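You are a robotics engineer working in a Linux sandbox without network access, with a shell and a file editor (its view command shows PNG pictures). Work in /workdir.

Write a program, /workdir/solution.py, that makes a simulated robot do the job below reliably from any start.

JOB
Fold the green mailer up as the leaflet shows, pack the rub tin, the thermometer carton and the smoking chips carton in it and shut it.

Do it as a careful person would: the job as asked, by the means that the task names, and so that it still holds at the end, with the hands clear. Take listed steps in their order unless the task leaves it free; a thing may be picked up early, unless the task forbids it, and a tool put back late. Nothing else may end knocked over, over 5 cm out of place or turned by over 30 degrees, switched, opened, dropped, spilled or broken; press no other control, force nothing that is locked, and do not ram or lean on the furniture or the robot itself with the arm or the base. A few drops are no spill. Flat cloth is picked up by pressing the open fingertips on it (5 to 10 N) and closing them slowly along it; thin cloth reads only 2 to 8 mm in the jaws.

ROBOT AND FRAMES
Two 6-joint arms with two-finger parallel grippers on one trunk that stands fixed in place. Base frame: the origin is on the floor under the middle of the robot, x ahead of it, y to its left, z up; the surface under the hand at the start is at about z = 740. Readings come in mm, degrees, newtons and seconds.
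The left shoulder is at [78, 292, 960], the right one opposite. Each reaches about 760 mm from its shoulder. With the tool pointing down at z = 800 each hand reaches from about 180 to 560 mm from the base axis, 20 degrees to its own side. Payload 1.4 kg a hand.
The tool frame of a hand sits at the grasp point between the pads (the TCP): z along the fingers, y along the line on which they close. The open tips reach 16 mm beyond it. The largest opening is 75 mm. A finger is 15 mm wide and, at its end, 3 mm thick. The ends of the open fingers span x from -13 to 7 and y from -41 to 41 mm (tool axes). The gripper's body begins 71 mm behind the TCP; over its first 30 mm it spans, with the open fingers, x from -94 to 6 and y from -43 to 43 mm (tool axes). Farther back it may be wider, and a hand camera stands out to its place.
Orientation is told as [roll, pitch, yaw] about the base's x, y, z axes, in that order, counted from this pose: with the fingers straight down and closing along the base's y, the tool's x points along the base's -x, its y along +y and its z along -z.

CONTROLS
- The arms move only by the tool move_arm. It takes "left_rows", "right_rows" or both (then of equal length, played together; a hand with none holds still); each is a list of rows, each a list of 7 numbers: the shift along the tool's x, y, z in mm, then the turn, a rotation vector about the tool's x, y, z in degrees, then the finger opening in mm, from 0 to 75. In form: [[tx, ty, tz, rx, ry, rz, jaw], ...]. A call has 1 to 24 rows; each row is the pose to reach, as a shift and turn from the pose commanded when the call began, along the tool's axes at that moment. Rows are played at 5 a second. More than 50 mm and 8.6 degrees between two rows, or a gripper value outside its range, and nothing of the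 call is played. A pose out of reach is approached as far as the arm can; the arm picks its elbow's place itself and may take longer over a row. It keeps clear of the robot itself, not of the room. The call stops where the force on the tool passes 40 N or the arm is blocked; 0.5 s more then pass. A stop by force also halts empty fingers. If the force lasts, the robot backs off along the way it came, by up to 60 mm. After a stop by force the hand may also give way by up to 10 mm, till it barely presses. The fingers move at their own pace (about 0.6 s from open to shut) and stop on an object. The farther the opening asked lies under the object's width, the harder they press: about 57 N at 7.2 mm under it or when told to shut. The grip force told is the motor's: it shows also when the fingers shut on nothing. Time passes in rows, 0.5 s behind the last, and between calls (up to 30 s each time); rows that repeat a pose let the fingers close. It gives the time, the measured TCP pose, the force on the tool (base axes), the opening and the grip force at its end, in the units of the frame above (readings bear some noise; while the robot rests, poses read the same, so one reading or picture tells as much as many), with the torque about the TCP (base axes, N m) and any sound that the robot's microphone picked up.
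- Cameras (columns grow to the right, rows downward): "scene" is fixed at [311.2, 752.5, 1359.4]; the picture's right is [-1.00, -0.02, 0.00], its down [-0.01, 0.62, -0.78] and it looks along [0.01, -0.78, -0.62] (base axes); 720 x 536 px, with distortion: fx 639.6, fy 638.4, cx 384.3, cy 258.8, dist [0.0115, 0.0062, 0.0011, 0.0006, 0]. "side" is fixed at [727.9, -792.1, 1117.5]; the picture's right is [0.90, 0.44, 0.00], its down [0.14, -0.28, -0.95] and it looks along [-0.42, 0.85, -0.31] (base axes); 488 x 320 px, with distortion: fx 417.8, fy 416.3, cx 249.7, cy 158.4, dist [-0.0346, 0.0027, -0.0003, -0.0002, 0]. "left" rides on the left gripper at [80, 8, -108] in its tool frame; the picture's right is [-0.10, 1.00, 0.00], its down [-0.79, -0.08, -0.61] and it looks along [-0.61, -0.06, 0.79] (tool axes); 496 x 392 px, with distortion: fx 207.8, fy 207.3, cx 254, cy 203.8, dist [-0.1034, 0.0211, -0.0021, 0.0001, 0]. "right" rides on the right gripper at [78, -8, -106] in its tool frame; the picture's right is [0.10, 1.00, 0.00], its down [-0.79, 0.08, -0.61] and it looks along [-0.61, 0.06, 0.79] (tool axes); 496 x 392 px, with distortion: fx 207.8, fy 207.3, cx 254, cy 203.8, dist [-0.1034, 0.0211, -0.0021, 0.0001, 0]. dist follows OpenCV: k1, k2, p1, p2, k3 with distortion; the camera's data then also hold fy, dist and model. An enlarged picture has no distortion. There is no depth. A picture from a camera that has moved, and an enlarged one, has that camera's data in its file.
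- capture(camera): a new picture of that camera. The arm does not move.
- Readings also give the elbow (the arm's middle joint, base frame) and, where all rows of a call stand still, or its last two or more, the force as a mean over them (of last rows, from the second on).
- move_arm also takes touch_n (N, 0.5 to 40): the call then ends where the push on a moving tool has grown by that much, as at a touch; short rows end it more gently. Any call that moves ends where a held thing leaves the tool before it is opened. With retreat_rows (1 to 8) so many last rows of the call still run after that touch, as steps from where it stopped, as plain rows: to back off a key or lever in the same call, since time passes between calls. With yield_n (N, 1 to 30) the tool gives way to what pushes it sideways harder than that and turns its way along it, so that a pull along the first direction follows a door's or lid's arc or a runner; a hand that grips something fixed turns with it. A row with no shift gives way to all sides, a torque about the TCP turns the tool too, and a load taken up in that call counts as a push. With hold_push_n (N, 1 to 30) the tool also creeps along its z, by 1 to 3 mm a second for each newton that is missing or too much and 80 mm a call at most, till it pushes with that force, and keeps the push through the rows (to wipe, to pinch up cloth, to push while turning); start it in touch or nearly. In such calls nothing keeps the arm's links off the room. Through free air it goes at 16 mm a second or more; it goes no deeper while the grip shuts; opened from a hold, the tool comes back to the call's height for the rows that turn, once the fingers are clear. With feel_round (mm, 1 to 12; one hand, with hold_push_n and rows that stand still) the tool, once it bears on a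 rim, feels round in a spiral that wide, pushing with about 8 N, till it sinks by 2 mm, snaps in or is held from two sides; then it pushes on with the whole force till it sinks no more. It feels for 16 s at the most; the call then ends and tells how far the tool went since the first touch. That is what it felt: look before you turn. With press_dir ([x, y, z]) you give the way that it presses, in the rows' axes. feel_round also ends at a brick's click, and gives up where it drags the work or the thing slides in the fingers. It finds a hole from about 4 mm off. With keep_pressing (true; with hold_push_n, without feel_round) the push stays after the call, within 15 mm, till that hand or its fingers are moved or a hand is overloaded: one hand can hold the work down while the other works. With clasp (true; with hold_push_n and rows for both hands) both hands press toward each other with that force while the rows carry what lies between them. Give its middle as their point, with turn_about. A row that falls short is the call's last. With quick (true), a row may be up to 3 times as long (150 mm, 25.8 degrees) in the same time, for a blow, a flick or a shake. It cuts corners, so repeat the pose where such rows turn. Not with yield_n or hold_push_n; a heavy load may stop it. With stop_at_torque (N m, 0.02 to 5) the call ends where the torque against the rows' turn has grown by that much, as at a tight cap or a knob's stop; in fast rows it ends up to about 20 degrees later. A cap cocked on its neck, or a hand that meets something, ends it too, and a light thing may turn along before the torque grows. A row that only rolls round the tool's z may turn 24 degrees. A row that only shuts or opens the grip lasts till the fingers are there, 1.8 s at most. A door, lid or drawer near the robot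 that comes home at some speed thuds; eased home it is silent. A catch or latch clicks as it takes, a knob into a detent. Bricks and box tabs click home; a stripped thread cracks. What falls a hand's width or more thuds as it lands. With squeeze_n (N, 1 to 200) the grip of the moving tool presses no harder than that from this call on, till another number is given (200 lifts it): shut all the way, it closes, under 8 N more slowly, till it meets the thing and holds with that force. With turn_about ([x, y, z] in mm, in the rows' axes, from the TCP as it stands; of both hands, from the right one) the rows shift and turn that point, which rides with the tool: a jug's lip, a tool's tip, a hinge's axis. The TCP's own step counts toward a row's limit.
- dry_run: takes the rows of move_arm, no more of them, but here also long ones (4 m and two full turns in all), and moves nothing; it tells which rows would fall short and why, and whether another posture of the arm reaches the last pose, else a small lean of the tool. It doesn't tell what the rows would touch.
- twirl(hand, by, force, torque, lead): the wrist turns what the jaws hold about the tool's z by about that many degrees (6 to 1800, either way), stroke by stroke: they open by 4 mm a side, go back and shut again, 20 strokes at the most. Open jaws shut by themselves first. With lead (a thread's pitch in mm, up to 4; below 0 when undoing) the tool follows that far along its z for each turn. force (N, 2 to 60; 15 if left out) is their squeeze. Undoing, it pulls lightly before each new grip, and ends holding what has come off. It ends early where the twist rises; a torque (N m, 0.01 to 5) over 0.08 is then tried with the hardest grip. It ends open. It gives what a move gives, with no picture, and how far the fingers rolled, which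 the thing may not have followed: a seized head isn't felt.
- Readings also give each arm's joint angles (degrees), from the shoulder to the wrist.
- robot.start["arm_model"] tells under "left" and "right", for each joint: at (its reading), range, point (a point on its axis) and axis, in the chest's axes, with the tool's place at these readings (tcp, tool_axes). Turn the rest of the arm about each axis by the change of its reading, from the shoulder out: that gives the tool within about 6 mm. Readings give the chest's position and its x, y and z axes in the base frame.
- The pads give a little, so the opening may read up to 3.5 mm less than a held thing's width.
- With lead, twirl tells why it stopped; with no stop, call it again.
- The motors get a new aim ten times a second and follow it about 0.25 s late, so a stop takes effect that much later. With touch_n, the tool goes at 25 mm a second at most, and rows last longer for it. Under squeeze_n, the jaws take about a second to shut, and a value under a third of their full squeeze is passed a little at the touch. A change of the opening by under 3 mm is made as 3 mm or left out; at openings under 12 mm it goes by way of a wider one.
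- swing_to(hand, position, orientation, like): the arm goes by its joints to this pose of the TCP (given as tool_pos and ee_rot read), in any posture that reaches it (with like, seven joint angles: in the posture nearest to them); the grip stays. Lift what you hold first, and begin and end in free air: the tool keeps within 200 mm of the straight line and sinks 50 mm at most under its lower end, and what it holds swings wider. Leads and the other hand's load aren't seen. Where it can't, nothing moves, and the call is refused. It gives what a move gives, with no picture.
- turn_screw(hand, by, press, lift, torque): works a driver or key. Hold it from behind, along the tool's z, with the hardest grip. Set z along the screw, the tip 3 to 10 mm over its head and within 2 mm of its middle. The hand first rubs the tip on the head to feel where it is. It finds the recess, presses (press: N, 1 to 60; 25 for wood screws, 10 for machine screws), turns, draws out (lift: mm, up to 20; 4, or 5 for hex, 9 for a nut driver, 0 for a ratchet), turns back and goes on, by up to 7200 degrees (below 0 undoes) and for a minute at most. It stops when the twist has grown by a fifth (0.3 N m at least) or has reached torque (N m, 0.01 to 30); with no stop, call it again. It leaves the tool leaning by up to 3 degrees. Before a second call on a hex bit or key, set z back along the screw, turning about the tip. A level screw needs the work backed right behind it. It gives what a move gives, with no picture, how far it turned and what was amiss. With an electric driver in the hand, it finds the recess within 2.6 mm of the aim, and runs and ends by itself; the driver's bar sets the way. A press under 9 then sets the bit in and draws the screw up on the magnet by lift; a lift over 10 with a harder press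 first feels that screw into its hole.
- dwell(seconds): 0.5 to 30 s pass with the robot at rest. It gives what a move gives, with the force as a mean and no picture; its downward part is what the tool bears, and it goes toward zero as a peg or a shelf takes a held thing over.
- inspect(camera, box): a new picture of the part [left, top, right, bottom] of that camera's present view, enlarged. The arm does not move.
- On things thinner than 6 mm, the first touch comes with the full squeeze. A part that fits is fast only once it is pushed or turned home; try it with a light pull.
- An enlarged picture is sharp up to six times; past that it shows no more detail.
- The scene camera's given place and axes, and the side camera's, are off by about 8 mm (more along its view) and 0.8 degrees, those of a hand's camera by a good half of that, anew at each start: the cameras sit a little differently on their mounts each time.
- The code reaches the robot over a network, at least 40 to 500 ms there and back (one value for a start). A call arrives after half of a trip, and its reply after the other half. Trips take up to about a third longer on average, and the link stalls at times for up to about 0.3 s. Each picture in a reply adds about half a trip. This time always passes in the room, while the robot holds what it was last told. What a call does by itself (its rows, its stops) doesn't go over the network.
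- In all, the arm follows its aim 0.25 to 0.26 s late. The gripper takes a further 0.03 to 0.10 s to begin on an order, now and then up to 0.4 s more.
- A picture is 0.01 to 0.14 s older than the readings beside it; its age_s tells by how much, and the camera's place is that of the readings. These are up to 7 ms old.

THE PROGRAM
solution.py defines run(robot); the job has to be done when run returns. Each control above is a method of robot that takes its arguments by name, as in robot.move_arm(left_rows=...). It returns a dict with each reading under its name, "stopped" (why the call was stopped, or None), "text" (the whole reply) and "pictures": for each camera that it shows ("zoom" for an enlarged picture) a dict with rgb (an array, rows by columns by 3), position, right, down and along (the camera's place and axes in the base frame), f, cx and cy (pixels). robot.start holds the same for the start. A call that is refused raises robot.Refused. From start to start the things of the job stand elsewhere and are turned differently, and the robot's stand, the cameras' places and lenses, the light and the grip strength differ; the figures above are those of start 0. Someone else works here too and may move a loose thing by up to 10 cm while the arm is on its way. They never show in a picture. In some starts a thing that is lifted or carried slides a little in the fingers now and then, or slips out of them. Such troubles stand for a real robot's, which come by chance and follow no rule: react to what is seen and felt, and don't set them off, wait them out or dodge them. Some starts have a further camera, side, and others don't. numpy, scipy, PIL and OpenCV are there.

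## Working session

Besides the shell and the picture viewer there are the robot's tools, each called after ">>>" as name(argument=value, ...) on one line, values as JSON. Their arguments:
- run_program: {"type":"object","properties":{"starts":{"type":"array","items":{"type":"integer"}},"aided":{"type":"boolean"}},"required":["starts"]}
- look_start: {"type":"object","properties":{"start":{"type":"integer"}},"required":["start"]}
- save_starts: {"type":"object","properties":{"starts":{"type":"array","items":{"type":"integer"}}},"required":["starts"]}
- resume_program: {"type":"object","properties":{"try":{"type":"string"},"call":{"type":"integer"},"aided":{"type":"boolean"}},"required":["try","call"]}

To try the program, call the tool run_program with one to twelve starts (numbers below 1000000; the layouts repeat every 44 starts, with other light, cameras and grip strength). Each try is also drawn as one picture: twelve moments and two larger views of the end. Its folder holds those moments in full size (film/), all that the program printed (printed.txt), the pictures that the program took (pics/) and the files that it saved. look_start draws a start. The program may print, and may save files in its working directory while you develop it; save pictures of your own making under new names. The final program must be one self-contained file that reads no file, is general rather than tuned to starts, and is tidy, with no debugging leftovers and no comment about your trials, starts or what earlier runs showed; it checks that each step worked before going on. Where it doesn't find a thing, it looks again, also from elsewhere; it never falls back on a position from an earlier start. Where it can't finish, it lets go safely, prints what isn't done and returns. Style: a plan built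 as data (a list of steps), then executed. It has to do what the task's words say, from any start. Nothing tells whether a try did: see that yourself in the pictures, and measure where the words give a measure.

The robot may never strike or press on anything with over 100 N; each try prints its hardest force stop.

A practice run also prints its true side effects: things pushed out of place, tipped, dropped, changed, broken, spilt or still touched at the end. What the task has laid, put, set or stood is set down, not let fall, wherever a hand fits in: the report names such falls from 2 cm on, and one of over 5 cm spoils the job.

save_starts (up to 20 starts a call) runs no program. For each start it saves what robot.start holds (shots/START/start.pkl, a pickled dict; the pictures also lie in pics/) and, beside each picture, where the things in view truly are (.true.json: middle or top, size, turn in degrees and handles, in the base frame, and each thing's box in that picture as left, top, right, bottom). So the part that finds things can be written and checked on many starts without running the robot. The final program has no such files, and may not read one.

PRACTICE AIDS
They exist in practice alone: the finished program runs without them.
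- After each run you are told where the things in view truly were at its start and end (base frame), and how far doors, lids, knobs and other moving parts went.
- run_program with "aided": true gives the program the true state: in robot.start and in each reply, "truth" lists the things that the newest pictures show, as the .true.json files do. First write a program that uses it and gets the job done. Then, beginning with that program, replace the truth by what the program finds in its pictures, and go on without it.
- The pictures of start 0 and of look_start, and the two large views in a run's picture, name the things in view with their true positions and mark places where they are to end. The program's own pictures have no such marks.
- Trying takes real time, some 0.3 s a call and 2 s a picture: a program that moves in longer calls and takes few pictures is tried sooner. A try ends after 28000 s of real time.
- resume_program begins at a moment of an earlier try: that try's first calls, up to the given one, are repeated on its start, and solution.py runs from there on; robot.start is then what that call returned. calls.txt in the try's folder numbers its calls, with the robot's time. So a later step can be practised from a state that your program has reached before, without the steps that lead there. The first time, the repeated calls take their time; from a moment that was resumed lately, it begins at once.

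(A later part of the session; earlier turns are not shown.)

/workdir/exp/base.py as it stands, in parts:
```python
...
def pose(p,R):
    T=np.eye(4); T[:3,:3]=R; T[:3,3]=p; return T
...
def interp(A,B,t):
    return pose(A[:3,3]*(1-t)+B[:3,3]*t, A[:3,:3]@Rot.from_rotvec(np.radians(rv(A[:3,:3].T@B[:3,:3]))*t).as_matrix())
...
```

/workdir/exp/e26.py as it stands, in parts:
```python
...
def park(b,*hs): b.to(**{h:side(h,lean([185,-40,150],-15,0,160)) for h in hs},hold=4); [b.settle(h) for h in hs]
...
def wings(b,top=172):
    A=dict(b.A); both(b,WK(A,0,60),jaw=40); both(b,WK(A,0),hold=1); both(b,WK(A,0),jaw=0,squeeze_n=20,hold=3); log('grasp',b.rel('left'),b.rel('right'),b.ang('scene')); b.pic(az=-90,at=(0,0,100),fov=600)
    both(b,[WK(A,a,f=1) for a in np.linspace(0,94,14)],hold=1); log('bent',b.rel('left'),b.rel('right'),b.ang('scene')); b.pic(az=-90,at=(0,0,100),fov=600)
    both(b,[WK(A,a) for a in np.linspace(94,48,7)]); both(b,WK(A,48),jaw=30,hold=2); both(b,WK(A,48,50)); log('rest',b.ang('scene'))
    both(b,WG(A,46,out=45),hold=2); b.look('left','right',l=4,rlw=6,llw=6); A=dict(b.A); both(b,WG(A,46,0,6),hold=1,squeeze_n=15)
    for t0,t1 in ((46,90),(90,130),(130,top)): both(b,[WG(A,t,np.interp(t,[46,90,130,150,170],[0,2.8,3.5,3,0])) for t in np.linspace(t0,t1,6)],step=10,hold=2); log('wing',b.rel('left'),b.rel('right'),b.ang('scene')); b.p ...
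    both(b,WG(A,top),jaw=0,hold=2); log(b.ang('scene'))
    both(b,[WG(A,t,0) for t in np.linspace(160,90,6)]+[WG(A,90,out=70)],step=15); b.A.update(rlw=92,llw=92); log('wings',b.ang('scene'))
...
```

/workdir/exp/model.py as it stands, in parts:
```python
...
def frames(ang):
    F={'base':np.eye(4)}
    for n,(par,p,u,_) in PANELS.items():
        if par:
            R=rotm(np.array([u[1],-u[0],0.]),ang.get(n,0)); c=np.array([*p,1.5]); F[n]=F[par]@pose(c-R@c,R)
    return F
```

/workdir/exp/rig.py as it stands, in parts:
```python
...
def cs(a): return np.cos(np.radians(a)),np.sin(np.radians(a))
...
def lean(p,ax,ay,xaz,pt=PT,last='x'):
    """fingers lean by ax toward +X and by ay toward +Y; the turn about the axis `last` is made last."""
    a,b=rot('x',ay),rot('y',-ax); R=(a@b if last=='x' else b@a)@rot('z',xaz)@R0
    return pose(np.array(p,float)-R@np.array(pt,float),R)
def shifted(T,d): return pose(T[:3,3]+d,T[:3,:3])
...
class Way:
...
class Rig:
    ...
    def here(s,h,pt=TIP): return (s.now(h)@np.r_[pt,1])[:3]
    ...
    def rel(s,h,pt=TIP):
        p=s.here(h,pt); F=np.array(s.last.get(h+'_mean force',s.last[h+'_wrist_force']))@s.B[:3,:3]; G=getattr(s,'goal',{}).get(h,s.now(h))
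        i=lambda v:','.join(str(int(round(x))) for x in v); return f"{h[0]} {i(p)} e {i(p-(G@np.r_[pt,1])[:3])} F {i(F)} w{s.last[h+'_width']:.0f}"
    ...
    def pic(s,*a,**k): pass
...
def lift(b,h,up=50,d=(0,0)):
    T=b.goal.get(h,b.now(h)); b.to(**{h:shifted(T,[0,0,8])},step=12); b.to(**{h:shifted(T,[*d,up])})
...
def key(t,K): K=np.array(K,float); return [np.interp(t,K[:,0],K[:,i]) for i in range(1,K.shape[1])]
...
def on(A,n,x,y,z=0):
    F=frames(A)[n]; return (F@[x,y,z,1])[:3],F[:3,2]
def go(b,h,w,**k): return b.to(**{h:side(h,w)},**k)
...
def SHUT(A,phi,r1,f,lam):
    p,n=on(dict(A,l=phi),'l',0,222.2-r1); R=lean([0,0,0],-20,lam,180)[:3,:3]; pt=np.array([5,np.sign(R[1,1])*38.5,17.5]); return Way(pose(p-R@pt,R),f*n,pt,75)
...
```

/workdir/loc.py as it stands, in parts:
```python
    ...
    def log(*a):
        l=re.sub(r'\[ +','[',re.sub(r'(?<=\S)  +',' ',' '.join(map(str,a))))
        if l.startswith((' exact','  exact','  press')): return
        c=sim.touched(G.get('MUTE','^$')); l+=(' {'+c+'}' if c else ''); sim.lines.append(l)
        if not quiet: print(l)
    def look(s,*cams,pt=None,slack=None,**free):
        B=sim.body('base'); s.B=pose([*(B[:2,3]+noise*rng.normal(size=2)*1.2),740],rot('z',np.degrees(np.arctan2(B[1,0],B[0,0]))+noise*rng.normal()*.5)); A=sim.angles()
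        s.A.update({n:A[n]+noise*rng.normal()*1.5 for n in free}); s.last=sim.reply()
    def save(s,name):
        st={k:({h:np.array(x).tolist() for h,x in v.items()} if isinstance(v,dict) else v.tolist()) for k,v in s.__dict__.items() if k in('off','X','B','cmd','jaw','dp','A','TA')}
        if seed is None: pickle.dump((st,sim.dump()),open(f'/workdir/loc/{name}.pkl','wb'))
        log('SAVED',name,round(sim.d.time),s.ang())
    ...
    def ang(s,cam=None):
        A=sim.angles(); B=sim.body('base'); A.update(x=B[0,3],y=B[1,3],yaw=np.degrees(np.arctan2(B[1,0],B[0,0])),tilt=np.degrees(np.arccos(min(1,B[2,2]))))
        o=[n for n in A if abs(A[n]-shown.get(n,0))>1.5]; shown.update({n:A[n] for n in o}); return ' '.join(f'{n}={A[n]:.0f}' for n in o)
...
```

```bash
cd /workdir && cat > exp/e27.py <<'E'
exec(open('/workdir/exp/e26.py').read().split('def run(')[0]) if 'sim' in globals() else None
def FORK(A,phi,tau,lam,gap=0,f=1,r2=38,ax=-20):
    Fs=frames(dict(A,l=phi,tf=tau)); P2=(Fs['tf']@[0,222.2+r2,0,1])[:3]; R=lean([0,0,0],ax,lam,180)[:3,:3]; j=np.array([0,*cs(lam)]); L=Fs['l']
    C=(L@[0,223.7,0,1])[:3]; n=L[:3,2]; w=max((C-P2)@j+1.5,((C-P2)@n)/(j@n))+gap; sg=np.sign(j@R[:,1])
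    pt=np.array([4,-sg*(w/2+np.interp(phi+tau,[70,130],[2,0])),17.5]); return Way(pose(P2-R@pt,R),f*(-L[:3,1]*np.interp(phi,[10,40],[1,0])+n*np.interp(phi,[10,40],[0,.45])+[0,0,-np.interp(phi,[10,40],[0,.3])]),pt,min(75,w))
def shut(b,h):
    A=dict(b.A); p0,t0=A.get('l',0),A['tf']; w=FORK(A,p0,t0-10,16,25,0); go(b,h,[Way(shifted(w.T,[110,-20,10]),jaw=w.jaw),Way(shifted(w.T,[0,0,15]),jaw=w.jaw),w],hold=1,squeeze_n=30)
    K=[(0,p0,t0,16,20,0),(1,p0+3,75,12,12,4.5),(2,p0+8,104,8,6,5),(3,20,114,8,3,5),(4,35,118,8,0,5),(5,50,118,20,0,5),(6,64,114,32,0,5)]
    for t in range(6): go(b,h,[FORK(A,*key(x,K)) for x in np.linspace(t,t+1,4)[1:]],step=10,hold=1); log('fork',t+1,b.rel(h),b.ang(h)); b.pic(az=0,el=5,at=(0,0,100),fov=330)
    for phi,f in ((66,3),(78,4),(88,6),(90,12),(90,22),(90,0)): go(b,h,SHUT(A,phi,30,f,30),step=8,hold=1); log('shut',phi,f,b.rel(h),b.ang(h))
    b.pic(az=0,el=5,at=(0,0,100),fov=330); lift(b,h,90); log(b.ang(h))
def run(robot):
    b=Rig(robot,STATE); b.look('right','scene',l=6,tf=10); shut(b,'right')
E
python3 loc.py w exp/e27.py
```

```text
fork 1 r -1,36,189 e 1,-2,-1 F -1,1,6 w50 fw=89 bw=89 l=7 tf=69 rfe=90 rbe=90 rlw=95 row=90 rwt=90 riw=90 lfe=90 lbe=90 llw=95 low=90 lwt=90 liw=90 x=426 y=4 yaw=-90 {Rtip+|tf:5}
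fork 2 r -1,26,168 e 1,-2,3 F 0,-1,7 w46 l=11 tf=95 {Rtip+|tf:7}
fork 3 r -1,4,149 e 1,-8,2 F 0,-1,6 w41 l=24 tf=104 {Rtip+|tf:8}
fork 4 r -2,-17,131 e 1,-14,3 F 0,0,7 w40 l=40 tf=96 {Rtip+|tf:6 Rtip-|l:6}
fork 5 r -2,-34,101 e 1,-20,-10 F -1,-1,4 w41 bw=90 l=66 tf=78 x=431 {Rtip-|l:9 Rtip+|tf:5}
fork 6 r -1,-40,77 e 2,-17,-16 F -2,0,1 w43 l=82 tf=66 x=433 {Rtip-|l:5 Rtip+|tf:4}
shut 66 3 r 1,-52,77 e 4,-7,-10 F -1,2,1 w75 l=75 tf=60 {Rtip+|tf:2 Rtip-|l:5}
shut 78 4 r 1,-57,65 e 4,-7,-8 F 0,1,3 w75 l=83 tf=56 x=430 {Rtip-|l:3 Rtip+|tf:.7}
shut 88 6 r 1,-57,60 e 4,-5,-1 F 1,-2,10 w75 l=85 tf=49 {Rtip-|l:10 fw|tf:5 Rtip+|tf:1}
shut 90 12 r 2,-58,55 e 6,-7,-3 F 1,-3,16 w75  {fw|tf:10 Rtip-|l:16 Rtip+|tf:1}
shut 90 22 r 5,-63,50 e 9,-11,-9 F 1,-2,25 w75 fw=91 x=432 {fw|tf:19 Rtip-|l:27 Rtip+|tf:2}
shut 90 0 r -3,-50,64 e 0,2,5 F 2,-2,3 w75 tf=52 x=435 y=5 {fw|tf:21 Rtip-|l:27 Rtip+|tf:2}
l=48 tf=56 {Rtip-|l:3 Rtip+|tf:.8}
real 11 sim 27
```

View /workdir/v/sim.png

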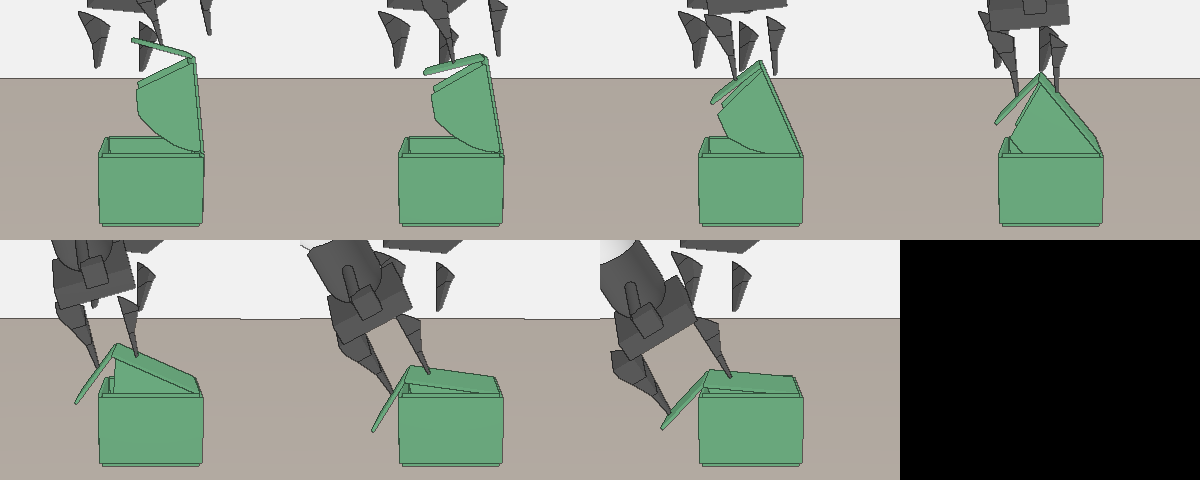

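```bash
cd /workdir && cat > exp/e27.py <<'E'
def FK(A,phi,tau,r2,lam,w,F,ax=-22):
    Fs=frames(dict(A,l=phi,tf=tau)); P2=(Fs['tf']@[0,222.2+r2,0,1])[:3]; R=lean([0,0,0],ax,lam,180)[:3,:3]; sg=np.sign(R[1,1])
    pt=np.array([5,-sg*(w/2+np.interp(phi+tau,[70,130],[2,0])),17.5]); return Way(pose(P2-R@pt,R),np.array(F,float),pt,w)
def tipped(b,h,w):
    pt=w.pt*[1,0,1]+[0,np.sign(w.pt[1])*b.last[h+'_width']/2,0]; return b.here(h,pt)
def shut(b,h,tau=120,r2=47,p1=24,c=27):
    A=dict(b.A); p0,t0=A.get('l',0),A['tf']; along=lambda phi,f: f*np.array([0,cs(phi)[1],-cs(phi)[0]])
    w=FK(A,p0,t0-10,r2,16,72,[0,0,0]); go(b,h,[Way(shifted(w.T,[110,-20,10]),jaw=w.jaw),Way(shifted(w.T,[0,0,15]),jaw=w.jaw),w],hold=1,squeeze_n=30)
    K=[(0,p0,t0,16,0,-30),(1,p0+4,t0+15,14,2.3,-22),(2,p0+7,80,10,4,-4),(3,p0+12,104,4,4.5,8),(4,p1,tau,p1-c,5,p1)]
    def P(t): phi,ta,lam,f,d=key(t,K); return FK(A,phi,ta,r2,lam,72,along(d,f))
    go(b,h,[P(t) for t in np.linspace(0,4,13)],step=10,hold=2); w=P(4)
    for k in range(3):
        b.look('left',l=8,tf=12); A=dict(b.A); q=np.linalg.inv(frames(A)['tf'])@np.r_[tipped(b,h,w),1]; r2=q[1]-222.2; log('push',q,b.rel(h,w.pt),b.ang(h)); b.pic(az=0,el=5,at=(0,0,100),fov=330)
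        if abs(A['tf']-tau)<4: break
        f=np.linalg.norm(w.F)*np.clip(1+(tau-A['tf'])*.02,.8,1.3); w=FK(A,A['l'],tau,r2,A['l']-c,72,along(A['l'],f)); go(b,h,w,hold=2,step=8)
    p1=A['l']; ww=r2*cs(tau)[1]/cs(c)[0]+3.2; r1=r2*cs(tau+c-90)[1]*0+r2*np.sin(np.radians(tau-90+c))/cs(c)[0]; log('w',ww,r1)
    go(b,h,FK(A,p1,tau,r2,p1-c,ww,w.F),step=4,hold=2); log('fork',b.rel(h),b.ang(h)); b.pic(az=0,el=5,at=(0,0,100),fov=330)
    G=lambda phi: FK(A,phi,tau,r2,phi-c,ww,along(phi-38,3.5))
    for a0,a1 in((p1,45),(45,64)): go(b,h,[G(a) for a in np.linspace(a0,a1,6)],step=8,hold=1); log('fork',a1,b.rel(h),b.ang(h)); b.pic(az=0,el=5,at=(0,0,100),fov=330)
    def S(phi,f,lam,jaw):
        p,n=on(dict(A,l=phi),'l',0,222.2-r1); R=lean([0,0,0],-22,lam,180)[:3,:3]; pt=np.array([5,np.sign(R[1,1])*(jaw/2+.5),17.5]); return Way(pose(p-R@pt,R),f*(n+[0,0,-1])/np.linalg.norm(n+[0,0,-1]),pt,jaw)
    go(b,h,[S(66,3.5,30,ww+6),S(67,3.5,18,ww+16),S(68,3.5,10,66)],step=8,hold=1); log('rear',b.rel(h),b.ang(h)); b.pic(az=0,el=5,at=(0,0,100),fov=330)
    for phi,f in ((78,4),(88,6),(90,12),(90,22),(90,0)): go(b,h,S(phi,f,10,66),step=8,hold=1); log('shut',phi,f,b.rel(h),b.ang(h))
    b.pic(az=0,el=5,at=(0,0,100),fov=330); lift(b,h,90); log(b.ang(h))
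def run(robot):
    b=Rig(robot,STATE); b.look('right','scene',l=6,tf=10); shut(b,'right')
E
python3 loc.py w exp/e27.py
```

```text
push [1.3 268.3 1.3 1. ] r 1,-21,127 e 1,-5,0 F 2,-6,4 w72 fw=89 bw=90 l=27 tf=114 rfe=90 rbe=90 rlw=95 row=90 rwt=90 riw=90 lfe=90 lbe=90 llw=95 low=90 lwt=90 liw=90 x=427 y=4 yaw=-90 {base|thermometer:5 rfe|rwt:2 lfe|lwt:2 rbe|rwt:4 lbe|lwt:4 smoking|thermometer:3 rub|smoking:2 Rtip+|tf:7 llw|tf:2}
push [1.4 268.4 0.8 1. ] r 1,-28,120 e 1,-10,-4 F -1,-1,5 w72 l=33 tf=111 x=436 {base|thermometer:3 rfe|rwt:2 lfe|lwt:2 llw|tf:1 Rtip+|tf:6 rbe|rwt:4 lbe|lwt:4 smoking|thermometer:2 rub|smoking:2}
push [1.5 268.5 0.5 1. ] r 1,-45,109 e 1,-21,-8 F -1,-1,4 w72 l=44 tf=99 x=465 y=2 yaw=-88 {base|thermometer:3 rfe|rwt:2 lfe|lwt:2 Rtip+|tf:5 rbe|rwt:4 lbe|lwt:4 smoking|thermometer:2 rub|smoking:2}
w 48.1630296563024 43.54279846019877 {base|thermometer:3 rfe|rwt:2 lfe|lwt:2 Rtip+|tf:4 rbe|rwt:4 lbe|lwt:4 smoking|thermometer:3 rub|smoking:.9}
fork r 6,19,111 e 9,28,-1 F -1,2,2 w48 l=54 tf=91 x=518 y=-0 yaw=-85 {base|thermometer:5 rfe|rwt:2 lfe|lwt:2 Rtip+|tf:4 rbe|rwt:4 lbe|lwt:4 smoking|thermometer:3 rub|smoking:2 Rtip-|l:2}
fork 45 r 6,0,108 e 10,9,-3 F 0,3,2 w48 l=60 tf=73 tilt=6 {base|thermometer:2 rfe|rwt:2 lfe|lwt:2 Rtip-|l:5 Rtip+|tf:3 rbe|rwt:5 lbe|lwt:5 smoking|thermometer:1 rub|smoking:.7 bw|rwt:.7 bw|lwt:.8}
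fork 64 r 6,-11,87 e 10,7,-2 F 0,2,2 w48 l=72 tf=71 tilt=11 {base|thermometer:2 rfe|rwt:2 lfe|lwt:2 bw|rwt:.10 bw|lwt:1 Rtip-|l:4 Rtip+|tf:2 rbe|rwt:4 lbe|lwt:5 smoking|thermometer:1 rub|smoking:.9 rbe|row:.2}
rear r 6,-35,87 e 10,-3,-6 F 2,-1,3 w66 l=79 tf=60 x=516 tilt=16 {base|thermometer:3 rfe|rwt:2 lfe|lwt:2 bw|rwt:2 bw|lwt:2 Rtip-|l:5 Rtip+|tf:1 rbe|row:.2 rbe|rwt:5 lbe|lwt:5 smoking|thermometer:2 rub|smoking:1}
shut 78 4 r 6,-33,80 e 10,2,-4 F 1,2,4 w66 l=84 tf=58 {base|thermometer:1 rfe|rwt:2 lfe|lwt:2 bw|rwt:2 bw|lwt:2 Rtip-|l:4 rbe|row:.2 rbe|rwt:4 lbe|lwt:5 smoking|thermometer:.10 rub|smoking:.5 fw|tf:1}
shut 88 6 r 6,-27,76 e 10,10,2 F 1,2,7 w66 tf=54 tilt=10 {base|thermometer:2 fw|tf:3 rfe|rwt:2 lfe|lwt:2 bw|rwt:2 bw|lwt:2 Rtip-|l:6 rbe|row:.2 rbe|rwt:4 lbe|lwt:5 smoking|thermometer:1 rub|smoking:.5}
shut 90 12 r 7,-24,70 e 11,13,-2 F 1,3,12 w66 tf=48 x=518 tilt=7 {base|thermometer:2 fw|tf:6 rfe|rwt:2 lfe|lwt:2 bw|rwt:3 bw|lwt:3 Rtip-|l:11 rbe|row:.2 rbe|rwt:4 lbe|lwt:5 smoking|thermometer:1 rub|smoking:.5}
shut 90 22 r 10,-21,61 e 14,16,-11 F 0,5,18 w67 l=86 tf=40 y=-2 tilt=0 {base|thermometer:2 fw|tf:14 rfe|rwt:3 lfe|lwt:3 bw|rwt:5 bw|lwt:5 Rtip-|l:22 rbe|row:.3 rbe|rwt:4 lbe|lwt:5 smoking|thermometer:1 rub|smoking:.6 bw|riw:.4 bw|liw:.4}
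shut 90 0 r -1,-26,80 e 2,11,8 F 2,0,2 w66 l=81 tf=51 x=503 y=3 yaw=-87 {base|thermometer:4 fw|tf:11 rfe|rwt:3 lfe|lwt:3 bw|rwt:5 bw|riw:.4 bw|lwt:5 bw|liw:.4 Rtip-|l:18 rbe|rwt:4 lbe|lwt:5 smoking|thermometer:3 rub|smoking:1}
l=47 x=495 yaw=-89 {base|thermometer:2 rfe|rwt:3 lfe|lwt:3 bw|rwt:2 bw|lwt:3 Rtip-|l:2 rbe|rwt:4 lbe|lwt:5 smoking|thermometer:1 rub|smoking:.6}
real 9 sim 32
```

View /workdir/v/sim.png

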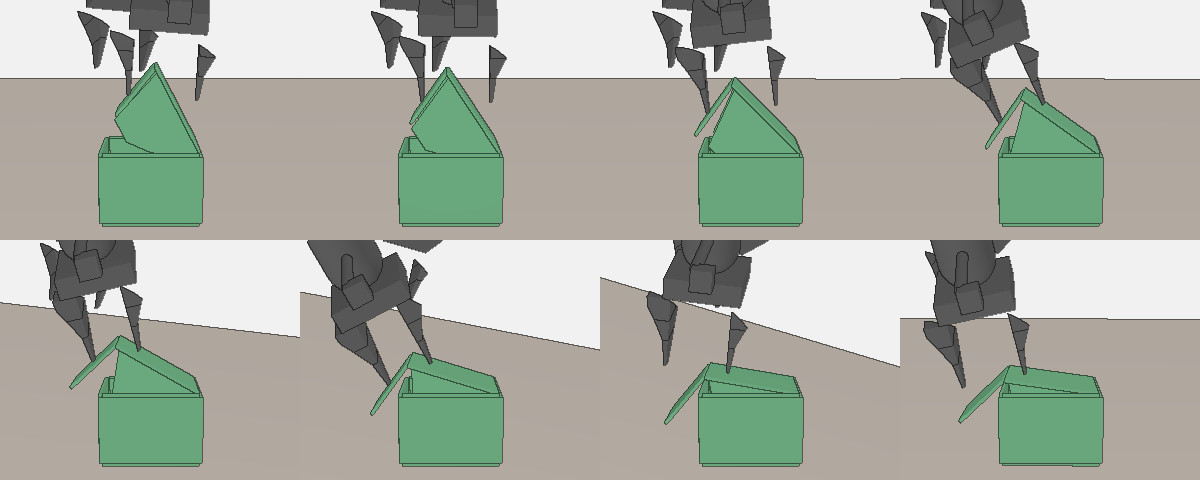

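```bash
cd /workdir
python3 - <<'E'
s=open('exp/e26.py').read().split('def run(')[0]
s+='''
def along(phi,f): return f*np.array([0,cs(phi)[1],-cs(phi)[0]])
def FK(A,phi,tau,r2,lam,w,F,ax=-25):
    Fs=frames(dict(A,l=phi,tf=tau)); P2=(Fs['tf']@[0,222.2+r2,0,1])[:3]; R=lean([0,0,0],ax,lam,180)[:3,:3]; sg=np.sign(R[1,1])
    pt=np.array([5,-sg*(w/2+np.interp(phi+tau,[70,130],[2,0])),17.5]); return Way(pose(P2-R@pt,R),np.array(F,float),pt,w)
def RK(A,phi,r1,lam,w,F,ax=-25):
    p,n=on(dict(A,l=phi),'l',0,222.2-r1); R=lean([0,0,0],ax,lam,180)[:3,:3]; pt=np.array([5,np.sign(R[1,1])*(w/2+.3),17.5]); return Way(pose(p-R@pt,R),np.array(F,float),pt,w)
def span(r1,tau,c): return 3.2+r1*cs(tau)[1]/cs(180-tau-c)[0]
def tuck2(b,h,r2=47):
    A=dict(b.A); p0,t0=A.get('l',0),A['tf']
    w=FK(A,p0,t0-10,r2,16,72,[0,0,0]); go(b,h,[Way(shifted(w.T,[110,-20,10]),jaw=w.jaw),Way(shifted(w.T,[0,0,15]),jaw=w.jaw),w],hold=1,squeeze_n=15)
    K=[(0,p0,t0,16,0,-30,72),(1,p0+4,t0+15,14,2.3,-22,72),(2,p0+6,80,10,4,-4,68),(3,p0+6,104,4,4.5,2,60),(4,p0+6,132,0,5.5,2,46)]
    def P(t): phi,ta,lam,f,d,j=key(t,K); return FK(A,phi,ta,r2,lam,j,along(d,f))
    go(b,h,[P(t) for t in np.linspace(0,4,13)],step=10,hold=2); log('push',b.rel(h,P(4).pt),b.ang(h)); b.pic(az=0,el=5,at=(0,0,100),fov=330)
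    go(b,h,[RK(A,p0+6,r,0,w,[0,0,-f]) for r,w,f in((35,38,5.5),(38,30,5),(41,22,3),(43,14,1.5),(43,6,1))],step=6,hold=3); log('flat',b.rel(h),b.ang(h)); b.pic(az=0,el=5,at=(0,0,100),fov=330)
    go(b,h,[RK(A,p0+3,r,0,w,[0,0,0]) for r,w in((40,20),(30,40),(12,54),(-15,60),(-35,60))],step=10,hold=1); log('free',b.rel(h),b.ang(h)); b.A['tf']=96
def shut(b,h,r2=48,tau=135):
    A=dict(b.A); p0,t0=A.get('l',0),A['tf']
    w=FK(A,p0,t0-12,r2,4,66,[0,0,0]); go(b,h,[Way(shifted(w.T,[110,-20,10]),jaw=w.jaw),Way(shifted(w.T,[0,0,15]),jaw=w.jaw),w],hold=1,squeeze_n=7)
    go(b,h,[FK(A,p0+d,t,r2,lam,j,[0,0,-f]) for d,t,lam,j,f in((1,t0,2,66,.5),(3,112,0,58,1.8),(5,tau-5,-3,46,3))],step=8,hold=1); log('push',b.rel(h),b.ang(h)); b.pic(az=0,el=5,at=(0,0,100),fov=330)
    r1=35; K=[(p0+6,-3,0),(20,3,0),(40,18,10),(61,35,22)]
    def G(phi): lam,d=key(phi,K); return RK(A,phi,r1,lam,span(r1,tau,phi-lam),along(d,4))
    for a0,a1 in((p0+6,20),(20,42),(42,61)): go(b,h,[G(a) for a in np.linspace(a0,a1,6)],step=8,hold=2); log('fork',a1,b.rel(h),b.ang(h)); b.pic(az=0,el=5,at=(0,0,100),fov=330)
    S=lambda phi,f,lam,w: RK(A,phi,r1,lam,w,along((phi-90)/2,f))
    go(b,h,[S(63,4,28,38),S(65,4,18,48),S(66,4,10,66)],step=8,hold=1); log('rear',b.rel(h),b.ang(h)); b.pic(az=0,el=5,at=(0,0,100),fov=330)
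    for phi,f in ((78,4),(88,6),(90,12),(90,22),(90,0)): go(b,h,S(phi,f,10,66),step=8,hold=1); log('shut',phi,f,b.rel(h),b.ang(h))
    b.pic(az=0,el=5,at=(0,0,100),fov=330); lift(b,h,90); log(b.ang(h))
'''
open('exp/lid.py','w').write(s)
open('exp/e27.py','w').write('''exec(open('/workdir/exp/lid.py').read())
def run(robot):
    b=Rig(robot,STATE)
    if b.A['tf']<60: b.look('right','scene',l=6,tf=10); tuck2(b,'right'); park(b,'right'); b.save('t2')
    if 'rlw' not in b.A: b.look('left','right',l=4,tf=6); wings(b,165); park(b,'left','right'); b.save('w2')
    b.look('right','scene',l=6,tf=10); shut(b,'right')
''')
E
sed -i 's/    both(b,WG(A,top),jaw=0,hold=2); log(b.ang(.scene.))//' exp/lid.py; python3 loc.py t1 exp/e27.py
```

```text
push r 1,3,137 e 1,-8,-2 F 2,-4,5 w46 fw=89 bw=90 l=11 tf=129 rfe=90 rbe=90 row=90 rwt=90 riw=90 lfe=90 lbe=90 low=90 lwt=90 liw=90 x=427 y=6 yaw=-90 {Rtip+|tf:6}
flat r -2,45,139 e 1,-1,7 F 2,-4,2 w7 l=-0 tf=174 x=424 {Rtip+|tf:10 Rtip-|l:10}
free r -3,19,211 e 0,1,1 F 2,-3,-2 w60 tf=97 {Rtip-|l:7 Rtip+|tf:6 Rmid-|l:.7}
  settle right [0.1 -0. 0.2] [-0.1 0.1 0.2]
SAVED t2 16 
grasp l -121,53,125 e 1,-1,-1 F 0,0,0 w3 r 121,53,126 e -1,0,0 F 0,1,0 w3  {Rtip-|rlw:31 Rmid-|rlw:10 Rtip+|rlw:30 Ltip-|llw:15 Ltip+|llw:13 Lmid+|llw:9 Rmid+|rlw:11 Lmid-|llw:11}
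bent l -85,15,126 e -6,1,-1 F -8,-1,2 w6 r 86,15,126 e 6,1,-1 F 7,-1,2 w6 rlw=86 llw=87 {Rtip-|rlw:24 Rtip+|rlw:44 Ltip-|llw:44 Lmid-|llw:9 Ltip+|llw:20 Lmid+|llw:10 Rtip+|tf:24 Ltip-|tf:19 Lmid-|tf:15 Rmid+|tf:8}
rest rlw=45 llw=45 x=422 {Ltip-|tf:9 Lmid-|tf:13 Rtip+|tf:13 Rmid+|tf:7 Rtip-|rlw:24 Rtip+|rlw:37 Ltip-|llw:39 Ltip+|llw:20 Lmid+|llw:10 Lmid-|llw:11}
wing l -86,39,117 e -1,-1,-1 F -5,2,0 w56 r 86,40,117 e 0,-1,-1 F 5,2,0 w56 rlw=89 llw=89 x=420 {Rtip+|rlw:3 Ltip-|llw:3}
wing l -60,39,117 e -2,0,-1 F -6,0,1 w38 r 60,39,118 e 2,0,-1 F 6,0,1 w38 rlw=134 llw=134 {Rtip+|rlw:4 Ltip-|llw:4}
wing l -50,49,118 e -8,1,-1 F -5,-2,1 w14 r 50,48,118 e 7,0,-1 F 5,-2,1 w14 rlw=162 llw=163 {Rtip+|rlw:6 Ltip-|llw:6 Rmid-|l:6 Lmid-|tf:5 Rmid+|tf:3 Lmid+|l:5 Ltip+|l:2 Rtip-|l:3}
wings tf=95 rlw=89 llw=89 x=426 {Lmid+|l:2 Rmid-|l:3 Lmid-|tf:3 Rmid+|tf:2 Rtip+|rlw:3 Ltip-|llw:3}
  settle left [-0. 0. -0.2] [-0. -0.2 0.1]
  settle right [-0. -0. -0.2] [0. -0.2 -0.1]
SAVED w2 46 
push r -3,31,142 e 0,-3,1 F 2,-3,3 w46 l=6 tf=131 x=422 {Rtip+|tf:3}
fork 20 r -3,19,135 e 1,2,-1 F -1,2,4 w31 l=11 tf=139 {Rtip+|tf:3 Rtip-|l:3}
fork 42 r -3,4,125 e 1,8,4 F 0,1,5 w30 l=26 tf=142 {Rtip-|l:4 Rtip+|tf:3}
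fork 61 r -3,-9,111 e 1,8,11 F 1,-2,7 w30 l=41 {Rtip-|l:5 Rtip+|tf:3}
rear r -3,-41,97 e 0,-3,-2 F 1,0,4 w66 l=61 tf=108 x=417 {Rtip-|l:12 Rtip+|tf:5 fw|tf:1}
shut 78 4 r -3,-49,84 e 0,-5,-2 F 0,0,4 w66 l=76 tf=101 x=415 {fw|tf:2 Rtip-|l:5}
shut 88 6 r -2,-53,69 e 1,-8,-6 F -1,1,5 w66 l=91 tf=96 x=412 {fw|tf:.8 Rtip-|l:6}
shut 90 12 r 0,-61,66 e 3,-16,-6 F 0,-1,14 w66 x=406 {Rtip-|l:15}
shut 90 22 r 3,-77,64 e 7,-32,-9 F 1,-4,27 w66 x=392 {Rtip-|l:31 riw|rlw:.2}
shut 90 0 r -5,-49,77 e -2,-4,4 F 1,-2,2 w66 l=85 x=414 y=8 {Rtip-|l:30 riw|rlw:.2 fw|tf:.2}
l=59 tf=108 {Rtip-|l:3 fw|tf:.8}
real 26 sim 72
```

View /workdir/v/sim.png

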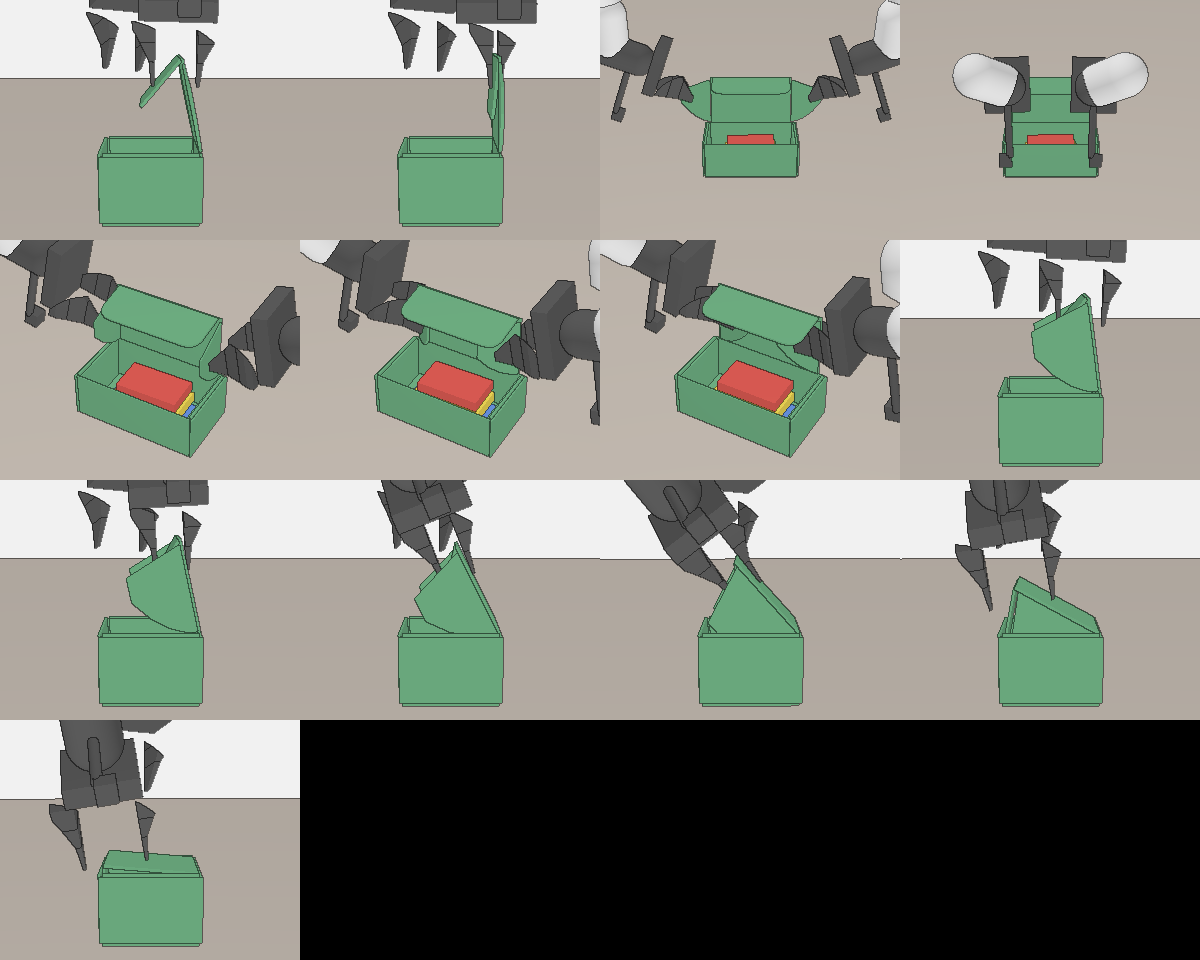

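```bash
cd /workdir && python3 - <<'E'
s=open('exp/lid.py').read().split('def tuck2(')[0]
s+='''
def shut(b,h,r2=47,tau=135):
    A=dict(b.A); p0,t0=A.get('l',0),A['tf']; V=dict(az=0,el=5,at=(0,0,100),fov=330)
    w=FK(A,p0,t0-10,r2,16,72,[0,0,0]); go(b,h,[Way(shifted(w.T,[110,-20,10]),jaw=w.jaw),Way(shifted(w.T,[0,0,15]),jaw=w.jaw),w],hold=1,squeeze_n=12)
    K=[(0,p0,t0,16,0,-30,72),(1,p0+4,t0+15,14,2.3,-22,72),(2,p0+6,80,10,4,-4,68),(3,p0+6,104,4,4.5,2,60),(4,p0+6,132,0,5.5,2,46)]
    def P(t): phi,ta,lam,f,d,j=key(t,K); return FK(A,phi,ta,r2,lam,j,along(d,f))
    go(b,h,[P(t) for t in np.linspace(0,4,13)],step=10,hold=2); log('push',b.rel(h,P(4).pt),b.ang(h)); b.pic(**V)
    go(b,h,[RK(A,p0+8,r,2,w,[0,0,-f]) for r,w,f in((35,38,5.5),(38,30,5),(41,22,3),(43,14,2),(43,6,2))],step=6,hold=3); log('flat',b.rel(h),b.ang(h)); b.pic(**V)
    K=[(p0+8,2,170,43,2),(20,14,170,43,6),(40,28,155,42,5),(52,33,142,40,4.2),(62,35,135,38,4)]
    def G(phi): lam,ta,r1,f=key(phi,K); return RK(A,phi,r1,lam,span(r1,ta,phi-lam)-np.interp(ta,[150,170],[0,5]),[0,0,-f])
    for a0,a1 in((p0+8,20),(20,42),(42,62)): go(b,h,[G(a) for a in np.linspace(a0,a1,6)],step=8,hold=2); log('fork',a1,b.rel(h),b.ang(h)); b.pic(**V)
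    S=lambda phi,f,lam,w: RK(A,phi,38,lam,w,[0,0,-f])
    go(b,h,[S(64,4.5,28,40),S(66,4.5,18,50),S(68,4.5,8,66)],step=8,hold=1); log('rear',b.rel(h),b.ang(h)); b.pic(**V)
    for phi,f in ((78,4),(88,6),(90,12),(90,20),(90,0)): go(b,h,S(phi,f,4,66),step=8,hold=1); log('shut',phi,f,b.rel(h),b.ang(h))
    b.pic(**V); lift(b,h,90); log(b.ang(h))
'''
open('exp/lid.py','w').write(s)
open('exp/e27.py','w').write('''exec(open('/workdir/exp/lid.py').read())
def run(robot):
    b=Rig(robot,STATE)
    if 'rlw' not in b.A: b.look('left','right',l=4,tf=6); wings(b,165); park(b,'left','right'); b.save('w2'); sim.film=[]
    b.look('right','scene',l=6,tf=10); shut(b,'right')
''')
E
python3 loc.py t1 exp/e27.py
```

```text
grasp l -122,54,125 e 0,0,-1 F 0,1,0 w3 r 121,53,125 e -1,0,-1 F 0,1,0 w3 fw=89 bw=89 tf=40 rfe=90 rbe=90 row=90 rwt=90 riw=90 lfe=90 lbe=90 low=90 lwt=90 liw=90 x=428 y=6 yaw=-90 {Rtip-|rlw:14 Rmid-|rlw:10 Rtip+|rlw:16 Ltip-|llw:30 Ltip+|llw:38 Lmid+|llw:24 Rmid+|rlw:11 Lmid-|llw:12}
bent l -80,13,126 e -1,0,-1 F -1,0,1 w3 r 80,13,126 e 0,-1,-1 F 1,-1,1 w3 rlw=94 llw=94 {Rtip-|rlw:24 Rmid-|rlw:10 Rtip+|rlw:26 Rmid+|rlw:9 Ltip-|llw:30 Lmid-|llw:9 Ltip+|llw:28 Lmid+|llw:6}
rest rlw=48 llw=47 x=426 {Rtip-|rlw:23 Rtip+|rlw:21 Ltip-|llw:24 Lmid-|llw:6 Ltip+|llw:27 Lmid+|llw:2}
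wing l -86,40,117 e 0,-1,-1 F -4,2,0 w56 r 86,40,117 e 0,-1,-1 F 4,2,0 w56 rlw=90 llw=90 x=424 {Rtip+|rlw:3 Ltip-|llw:3}
wing l -59,40,117 e -1,0,-1 F -5,1,1 w38 r 59,40,118 e 1,0,-1 F 5,0,1 w38 rlw=132 llw=132 {Rtip+|rlw:3 Ltip-|llw:3}
wing l -50,49,118 e -8,1,-1 F -5,-2,1 w14 r 50,49,118 e 8,1,-1 F 5,-2,2 w14 tf=38 rlw=162 llw=163 {Rtip+|rlw:6 Ltip-|llw:6 Lmid+|l:2 Rmid-|l:2}
wings rlw=89 llw=89 x=428 {Lmid+|l:4 Rmid-|l:4 Rtip+|rlw:4 Ltip-|llw:3}
  settle left [-0. 0. -0.2] [-0. -0.2 0.1]
  settle right [-0.1 -0. -0.2] [0. -0.2 -0.1]
SAVED w2 30 
push r 1,2,137 e 1,-8,-2 F 2,-4,5 w46 l=11 tf=129 x=426 {Rtip+|tf:6}
flat r -2,42,137 e 1,-1,5 F 2,-3,3 w7 bw=91 l=1 tf=174 x=424 {Rtip+|tf:6 Rtip-|l:11 Rmid-|l:.9}
fork 20 r -2,28,133 e 1,-4,4 F -1,1,10 w6 l=13 {Rtip-|l:6 Rtip+|tf:6 Rmid-|l:5}
fork 42 r -3,4,118 e 0,0,4 F 0,0,8 w22 l=30 tf=154 {Rtip-|l:8 Rmid-|l:7 Rtip+|tf:6}
fork 62 r -4,-8,107 e -1,8,10 F 0,0,7 w32 l=38 tf=145 {Rtip-|l:12 Rtip+|tf:6 Rmid-|l:.3}
rear r -4,-34,98 e -1,3,1 F 1,-1,5 w66 l=56 tf=97 x=419 y=7 {Rtip-|l:9 Rtip+|tf:3 fw|tf:.9}
shut 78 4 r -4,-41,90 e -1,0,2 F 1,-2,5 w66 l=69 tf=90 x=418 {Rtip-|l:6 fw|tf:.8}
shut 88 6 r -4,-46,81 e 0,-4,3 F 0,-1,9 w66 l=79 tf=75 x=415 {fw|tf:3 Rtip-|l:10}
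shut 90 12 r -2,-54,76 e 1,-12,0 F 0,-2,15 w66 fw=91 l=84 tf=67 x=409 {fw|tf:8 Rtip-|l:18}
shut 90 20 r 0,-66,73 e 4,-24,-3 F 1,-3,24 w66 tf=59 x=399 {fw|tf:13 Rtip-|l:30 riw|rlw:.2 liw|llw:.2}
shut 90 0 r -7,-48,84 e -4,-6,8 F 1,-3,4 w66 l=80 tf=79 x=411 y=10 {fw|tf:13 Rtip-|l:29 riw|rlw:.2 liw|llw:.2}
l=46 tf=86 {fw|tf:.7 Rtip-|l:3 Rtip+|tf:.7}
real 21 sim 60
```

View /workdir/v/sim.png

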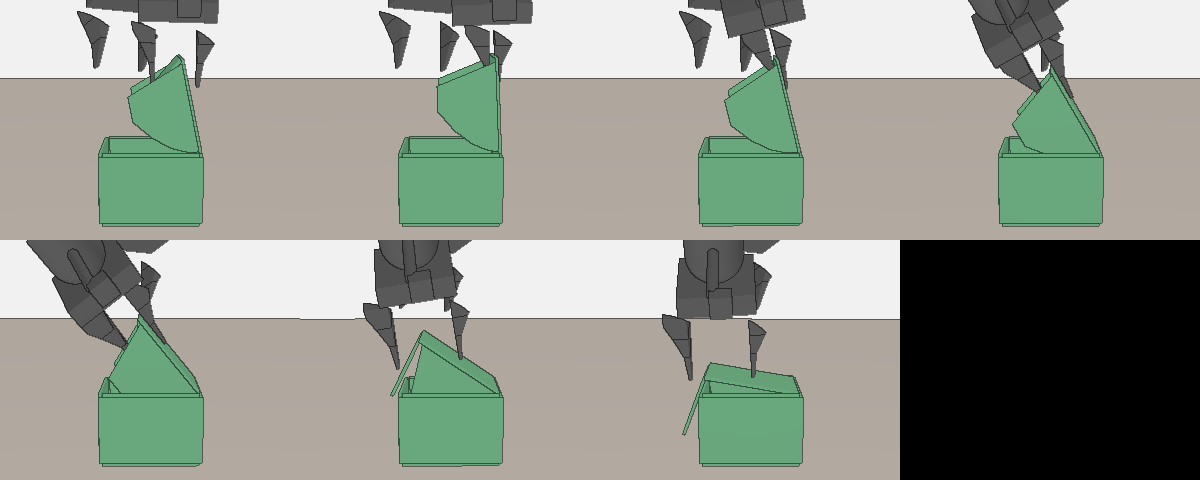

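```bash
cd /workdir && python3 - <<'E'
s=open('exp/lid.py').read()
a=s.index("    K=[(p0+8,2,170"); e=s.index("    for phi,f in ((78,4)")
s=s[:a]+'''    K=[(p0+8,2,170,43,2,0),(20,19,170,43,5,0),(44,43,170,43,5,1),(54,42,150,43,6.5,1.5),(64,38,128,42,6,1.5)]
    def G(phi,df=0): lam,ta,r1,f,fy=key(phi,K); return RK(A,phi,r1,lam,span(r1,ta,phi-lam)-np.interp(ta,[150,170],[0,5]),[0,-fy,-f-df])
    for a0,a1 in((p0+8,44),(44,54),(54,64)): go(b,h,[G(a) for a in np.linspace(a0,a1,6)],step=8,hold=2); log('fork',a1,b.rel(h,G(a1).pt),b.ang(h)); b.pic(**V)
    df=0
    for k in range(4):
        b.look('left',l=8,tf=12)
        if b.A['l']>=60: break
        df+=np.clip((63-b.A['l'])*.3,1,3); go(b,h,G(64,df),hold=2,step=5); log('more',df,b.rel(h,G(a1).pt),b.ang(h))
    S=lambda phi,f,lam,w: RK(A,phi,42,lam,w,[0,0,-f])
    go(b,h,[S(66,6+df,32,48),S(68,5.5+df/2,20,56),S(70,5,8,70)],step=8,hold=1); log('rear',b.rel(h),b.ang(h)); b.pic(**V)
'''+s[e:].replace('4,66)','4,70)')
open('exp/lid.py','w').write(s)
E
python3 loc.py w2 exp/e27.py
```

```text
push r 1,2,137 e 1,-8,-2 F 2,-4,5 w46 fw=89 bw=90 l=11 tf=129 rfe=90 rbe=90 rlw=89 row=90 rwt=90 riw=90 lfe=90 lbe=90 llw=89 low=90 lwt=90 liw=90 x=426 y=5 yaw=-90 {Rtip+|tf:6}
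flat r -2,42,137 e 1,-1,5 F 2,-3,3 w7 l=1 tf=174 x=424 {Rtip+|tf:6 Rtip-|l:11 Rmid-|l:.9}
fork 44 r 2,9,114 e 2,-6,-1 F 2,-3,9 w7 l=49 tilt=6 {Rtip-|l:8 Rtip+|tf:6 Rmid-|l:5}
fork 54 r 1,-5,93 e 1,-13,-15 F 0,-1,6 w26 l=68 tf=141 x=431 tilt=0 {Rtip-|l:13 Rtip+|tf:6 rub|tf:1}
fork 64 r 2,-10,86 e 2,-12,-14 F 0,0,5 w40 l=75 tf=118 x=427 {Rtip-|l:13 Rtip+|tf:4 rub|tf:8 Rtip+|fw:1}
rear r 0,-37,88 e 3,-1,-5 F 1,0,4 w70 fw=85 l=67 tf=103 x=419 {Rtip+|fw:2 Rtip-|l:9 Rtip+|tf:3 fw|tf:1}
shut 78 4 r -1,-40,87 e 3,-1,-1 F 1,-2,4 w70 l=72 tf=101 x=417 {fw|tf:1 Rtip-|l:5 riw|rlw:.2}
shut 88 6 r 0,-46,72 e 3,-6,-6 F -1,1,5 w70 l=91 tf=96 x=414 {fw|tf:.9 Rtip-|l:7 riw|rlw:.3}
shut 90 12 r 2,-54,70 e 5,-13,-6 F 0,-1,13 w70 x=407 {Rtip-|l:22}
shut 90 20 r 4,-66,68 e 8,-25,-7 F 1,-3,23 w70 x=397 {Rtip-|l:28 riw|rlw:.2}
shut 90 0 r -5,-46,80 e -1,-6,5 F 1,-3,3 w70 l=83 tf=95 x=410 y=8 {Rtip-|l:27 liw|llw:.2 riw|rlw:.2 fw|tf:.5}
l=53 tf=105 {fw|tf:2 Rtip-|l:3}
real 12 sim 31
```

```bash
cd /workdir && python3 - <<'E'
s=open('exp/lid.py').read()
a=s.index("    K=[(p0+8,2,170"); e=s.index("    for phi,f in ((78,4)")
s=s[:a]+'''    go(b,h,RK(A,p0+3,41,2,6,[0,0,0]),hold=2); p=b.here(h,PT); r1=99.7-np.hypot(p[1]-51.5,p[2]-72.5); log('r1',r1)
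    def G(phi,M=250):
        lam=min(phi-1,32); half=max(0,phi-lam-3); fz=min(6,(M-(99.7-r1)*cs(phi)[0])/((99.7-r1)*cs(max(phi,5))[1]),phi/3)
        return RK(A,phi,r1,lam,6+2*r1*cs(half)[1],[0,-min(1,phi/20),-fz])
    for a0,a1 in((p0+4,33),(33,48),(48,63)): go(b,h,[G(a) for a in np.linspace(a0,a1,6)],step=8,hold=2); log('fork',a1,b.rel(h,G(a1).pt),b.ang(h)); b.pic(**V)
    M=250
    for k in range(4):
        b.look('left',l=8,tf=12)
        if b.A['l']>=59: break
        M+=np.clip((63-b.A['l'])*12,40,100); go(b,h,G(63,M),hold=2,step=5); log('more',M,b.rel(h,G(a1).pt),b.ang(h))
    S=lambda phi,f,lam,w: RK(A,phi,r1,lam,w,[0,0,-f]); w=G(63).jaw
    go(b,h,[S(65,M/48,28,w+5),S(67,M/48,18,w+12),S(69,5,8,70)],step=8,hold=1); log('rear',b.rel(h),b.ang(h)); b.pic(**V)
'''+s[e:]
open('exp/lid.py','w').write(s)
E
python3 loc.py w2 exp/e27.py; python3 loc.py w2 exp/e27.py Mp=1.6 | tail -12 | cut -c1-120
```

```text
push r 1,2,137 e 1,-8,-2 F 2,-4,5 w46 fw=89 bw=90 l=11 tf=129 rfe=90 rbe=90 rlw=89 row=90 rwt=90 riw=90 lfe=90 lbe=90 llw=89 low=90 lwt=90 liw=90 x=426 y=5 yaw=-90 {Rtip+|tf:6}
flat r -2,42,137 e 1,-1,5 F 2,-3,3 w7 l=1 tf=174 x=424 {Rtip+|tf:6 Rtip-|l:11 Rmid-|l:.9}
r1 35.63621424881258 {Rtip-|l:5 Rtip+|tf:6}
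fork 33 r 3,13,124 e 3,-7,-4 F 0,0,8 w7 l=30 {Rtip-|l:8 Rtip+|tf:6 Rmid-|l:.6}
fork 48 r 2,8,121 e 2,1,4 F 0,1,7 w23 l=34 tf=152 {Rtip-|l:13 Rmid-|l:9 Rtip+|tf:11}
fork 63 r 1,-2,110 e 1,1,7 F 2,-2,8 w40 l=48 tf=129 x=422 {Rtip-|l:12 Rtip+|tf:5}
more 350.0 r 2,-11,94 e 2,-8,-10 F 0,1,5 w40 l=67 tf=118 x=418 {Rtip-|l:10 Rtip+|tf:4}
rear r 1,-45,89 e 4,-4,-8 F 0,0,3 w70 fw=86 l=70 tf=102 x=407 {Rtip-|l:7 Rtip+|tf:3 Rtip+|fw:2 fw|tf:1}
shut 78 4 r 0,-48,87 e 3,-3,-2 F 1,-2,4 w70 l=74 tf=100 x=406 {fw|tf:.9 Rtip-|l:5}
shut 88 6 r 1,-53,72 e 4,-7,-6 F -1,1,5 w70 l=91 tf=96 x=403 {Rtip-|l:7 fw|tf:.9 liw|llw:.4 riw|rlw:.4}
shut 90 12 r 2,-61,70 e 6,-14,-6 F 0,-1,14 w70 x=396 {Rtip-|l:17}
shut 90 20 r 5,-74,69 e 8,-27,-7 F 1,-4,24 w70 x=384 y=4 {Rtip-|l:29}
shut 90 0 r -4,-52,80 e -1,-6,4 F 1,-2,3 w70 l=85 tf=94 x=401 y=8 {Rtip-|l:29}
l=55 tf=105 {Rtip-|l:4 fw|tf:1}
real 10 sim 35
fork 33 r 2,12,126 e 2,-7,-4 F 0,0,7 w7 l=30 x=425 {Rtip-|l:10 Rtip+|tf:8 Rmid-|l:1}
fork 48 r 1,8,124 e 1,3,6 F 0,1,7 w22 l=34 tf=150 {Rtip-|l:14 Rmid-|l:2 Rtip+|tf:8}
fork 63 r -1,1,119 e -1,7,14 F 1,-1,9 w38 l=40 tf=131 y=7 {Rtip-|l:14 Rtip+|tf:6}
more 350.0 r 2,-13,98 e 2,-8,-7 F 0,0,6 w38 l=65 tf=115 x=422 {Rtip-|l:12 Rtip+|tf:5}
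rear r 0,-49,89 e 4,-5,-8 F 0,-1,3 w70 l=72 tf=103 x=415 {Rtip-|l:9 Rtip+|tf:3 fw|tf:2}
shut 78 4 r 0,-51,88 e 3,-4,-1 F 1,-2,5 w70 l=75 tf=101 x=414 {fw|tf:1 Rtip-|l:5}
shut 88 6 r 0,-56,72 e 4,-7,-6 F -1,0,5 w70 l=91 tf=96 x=411 {fw|tf:1 Rtip-|l:6}
shut 90 12 r 2,-63,70 e 5,-14,-6 F 0,-1,13 w70 x=405 {Rtip-|l:16}
shut 90 20 r 4,-76,68 e 8,-26,-8 F 1,-3,23 w70 x=394 {Rtip-|l:27}
shut 90 0 r -5,-54,81 e -2,-4,5 F 1,-2,3 w70 l=84 x=411 y=10 {Rtip-|l:25 fw|tf:.7}
l=58 tf=108 {fw|tf:2 Rtip-|l:4}
real 11 sim 34
```

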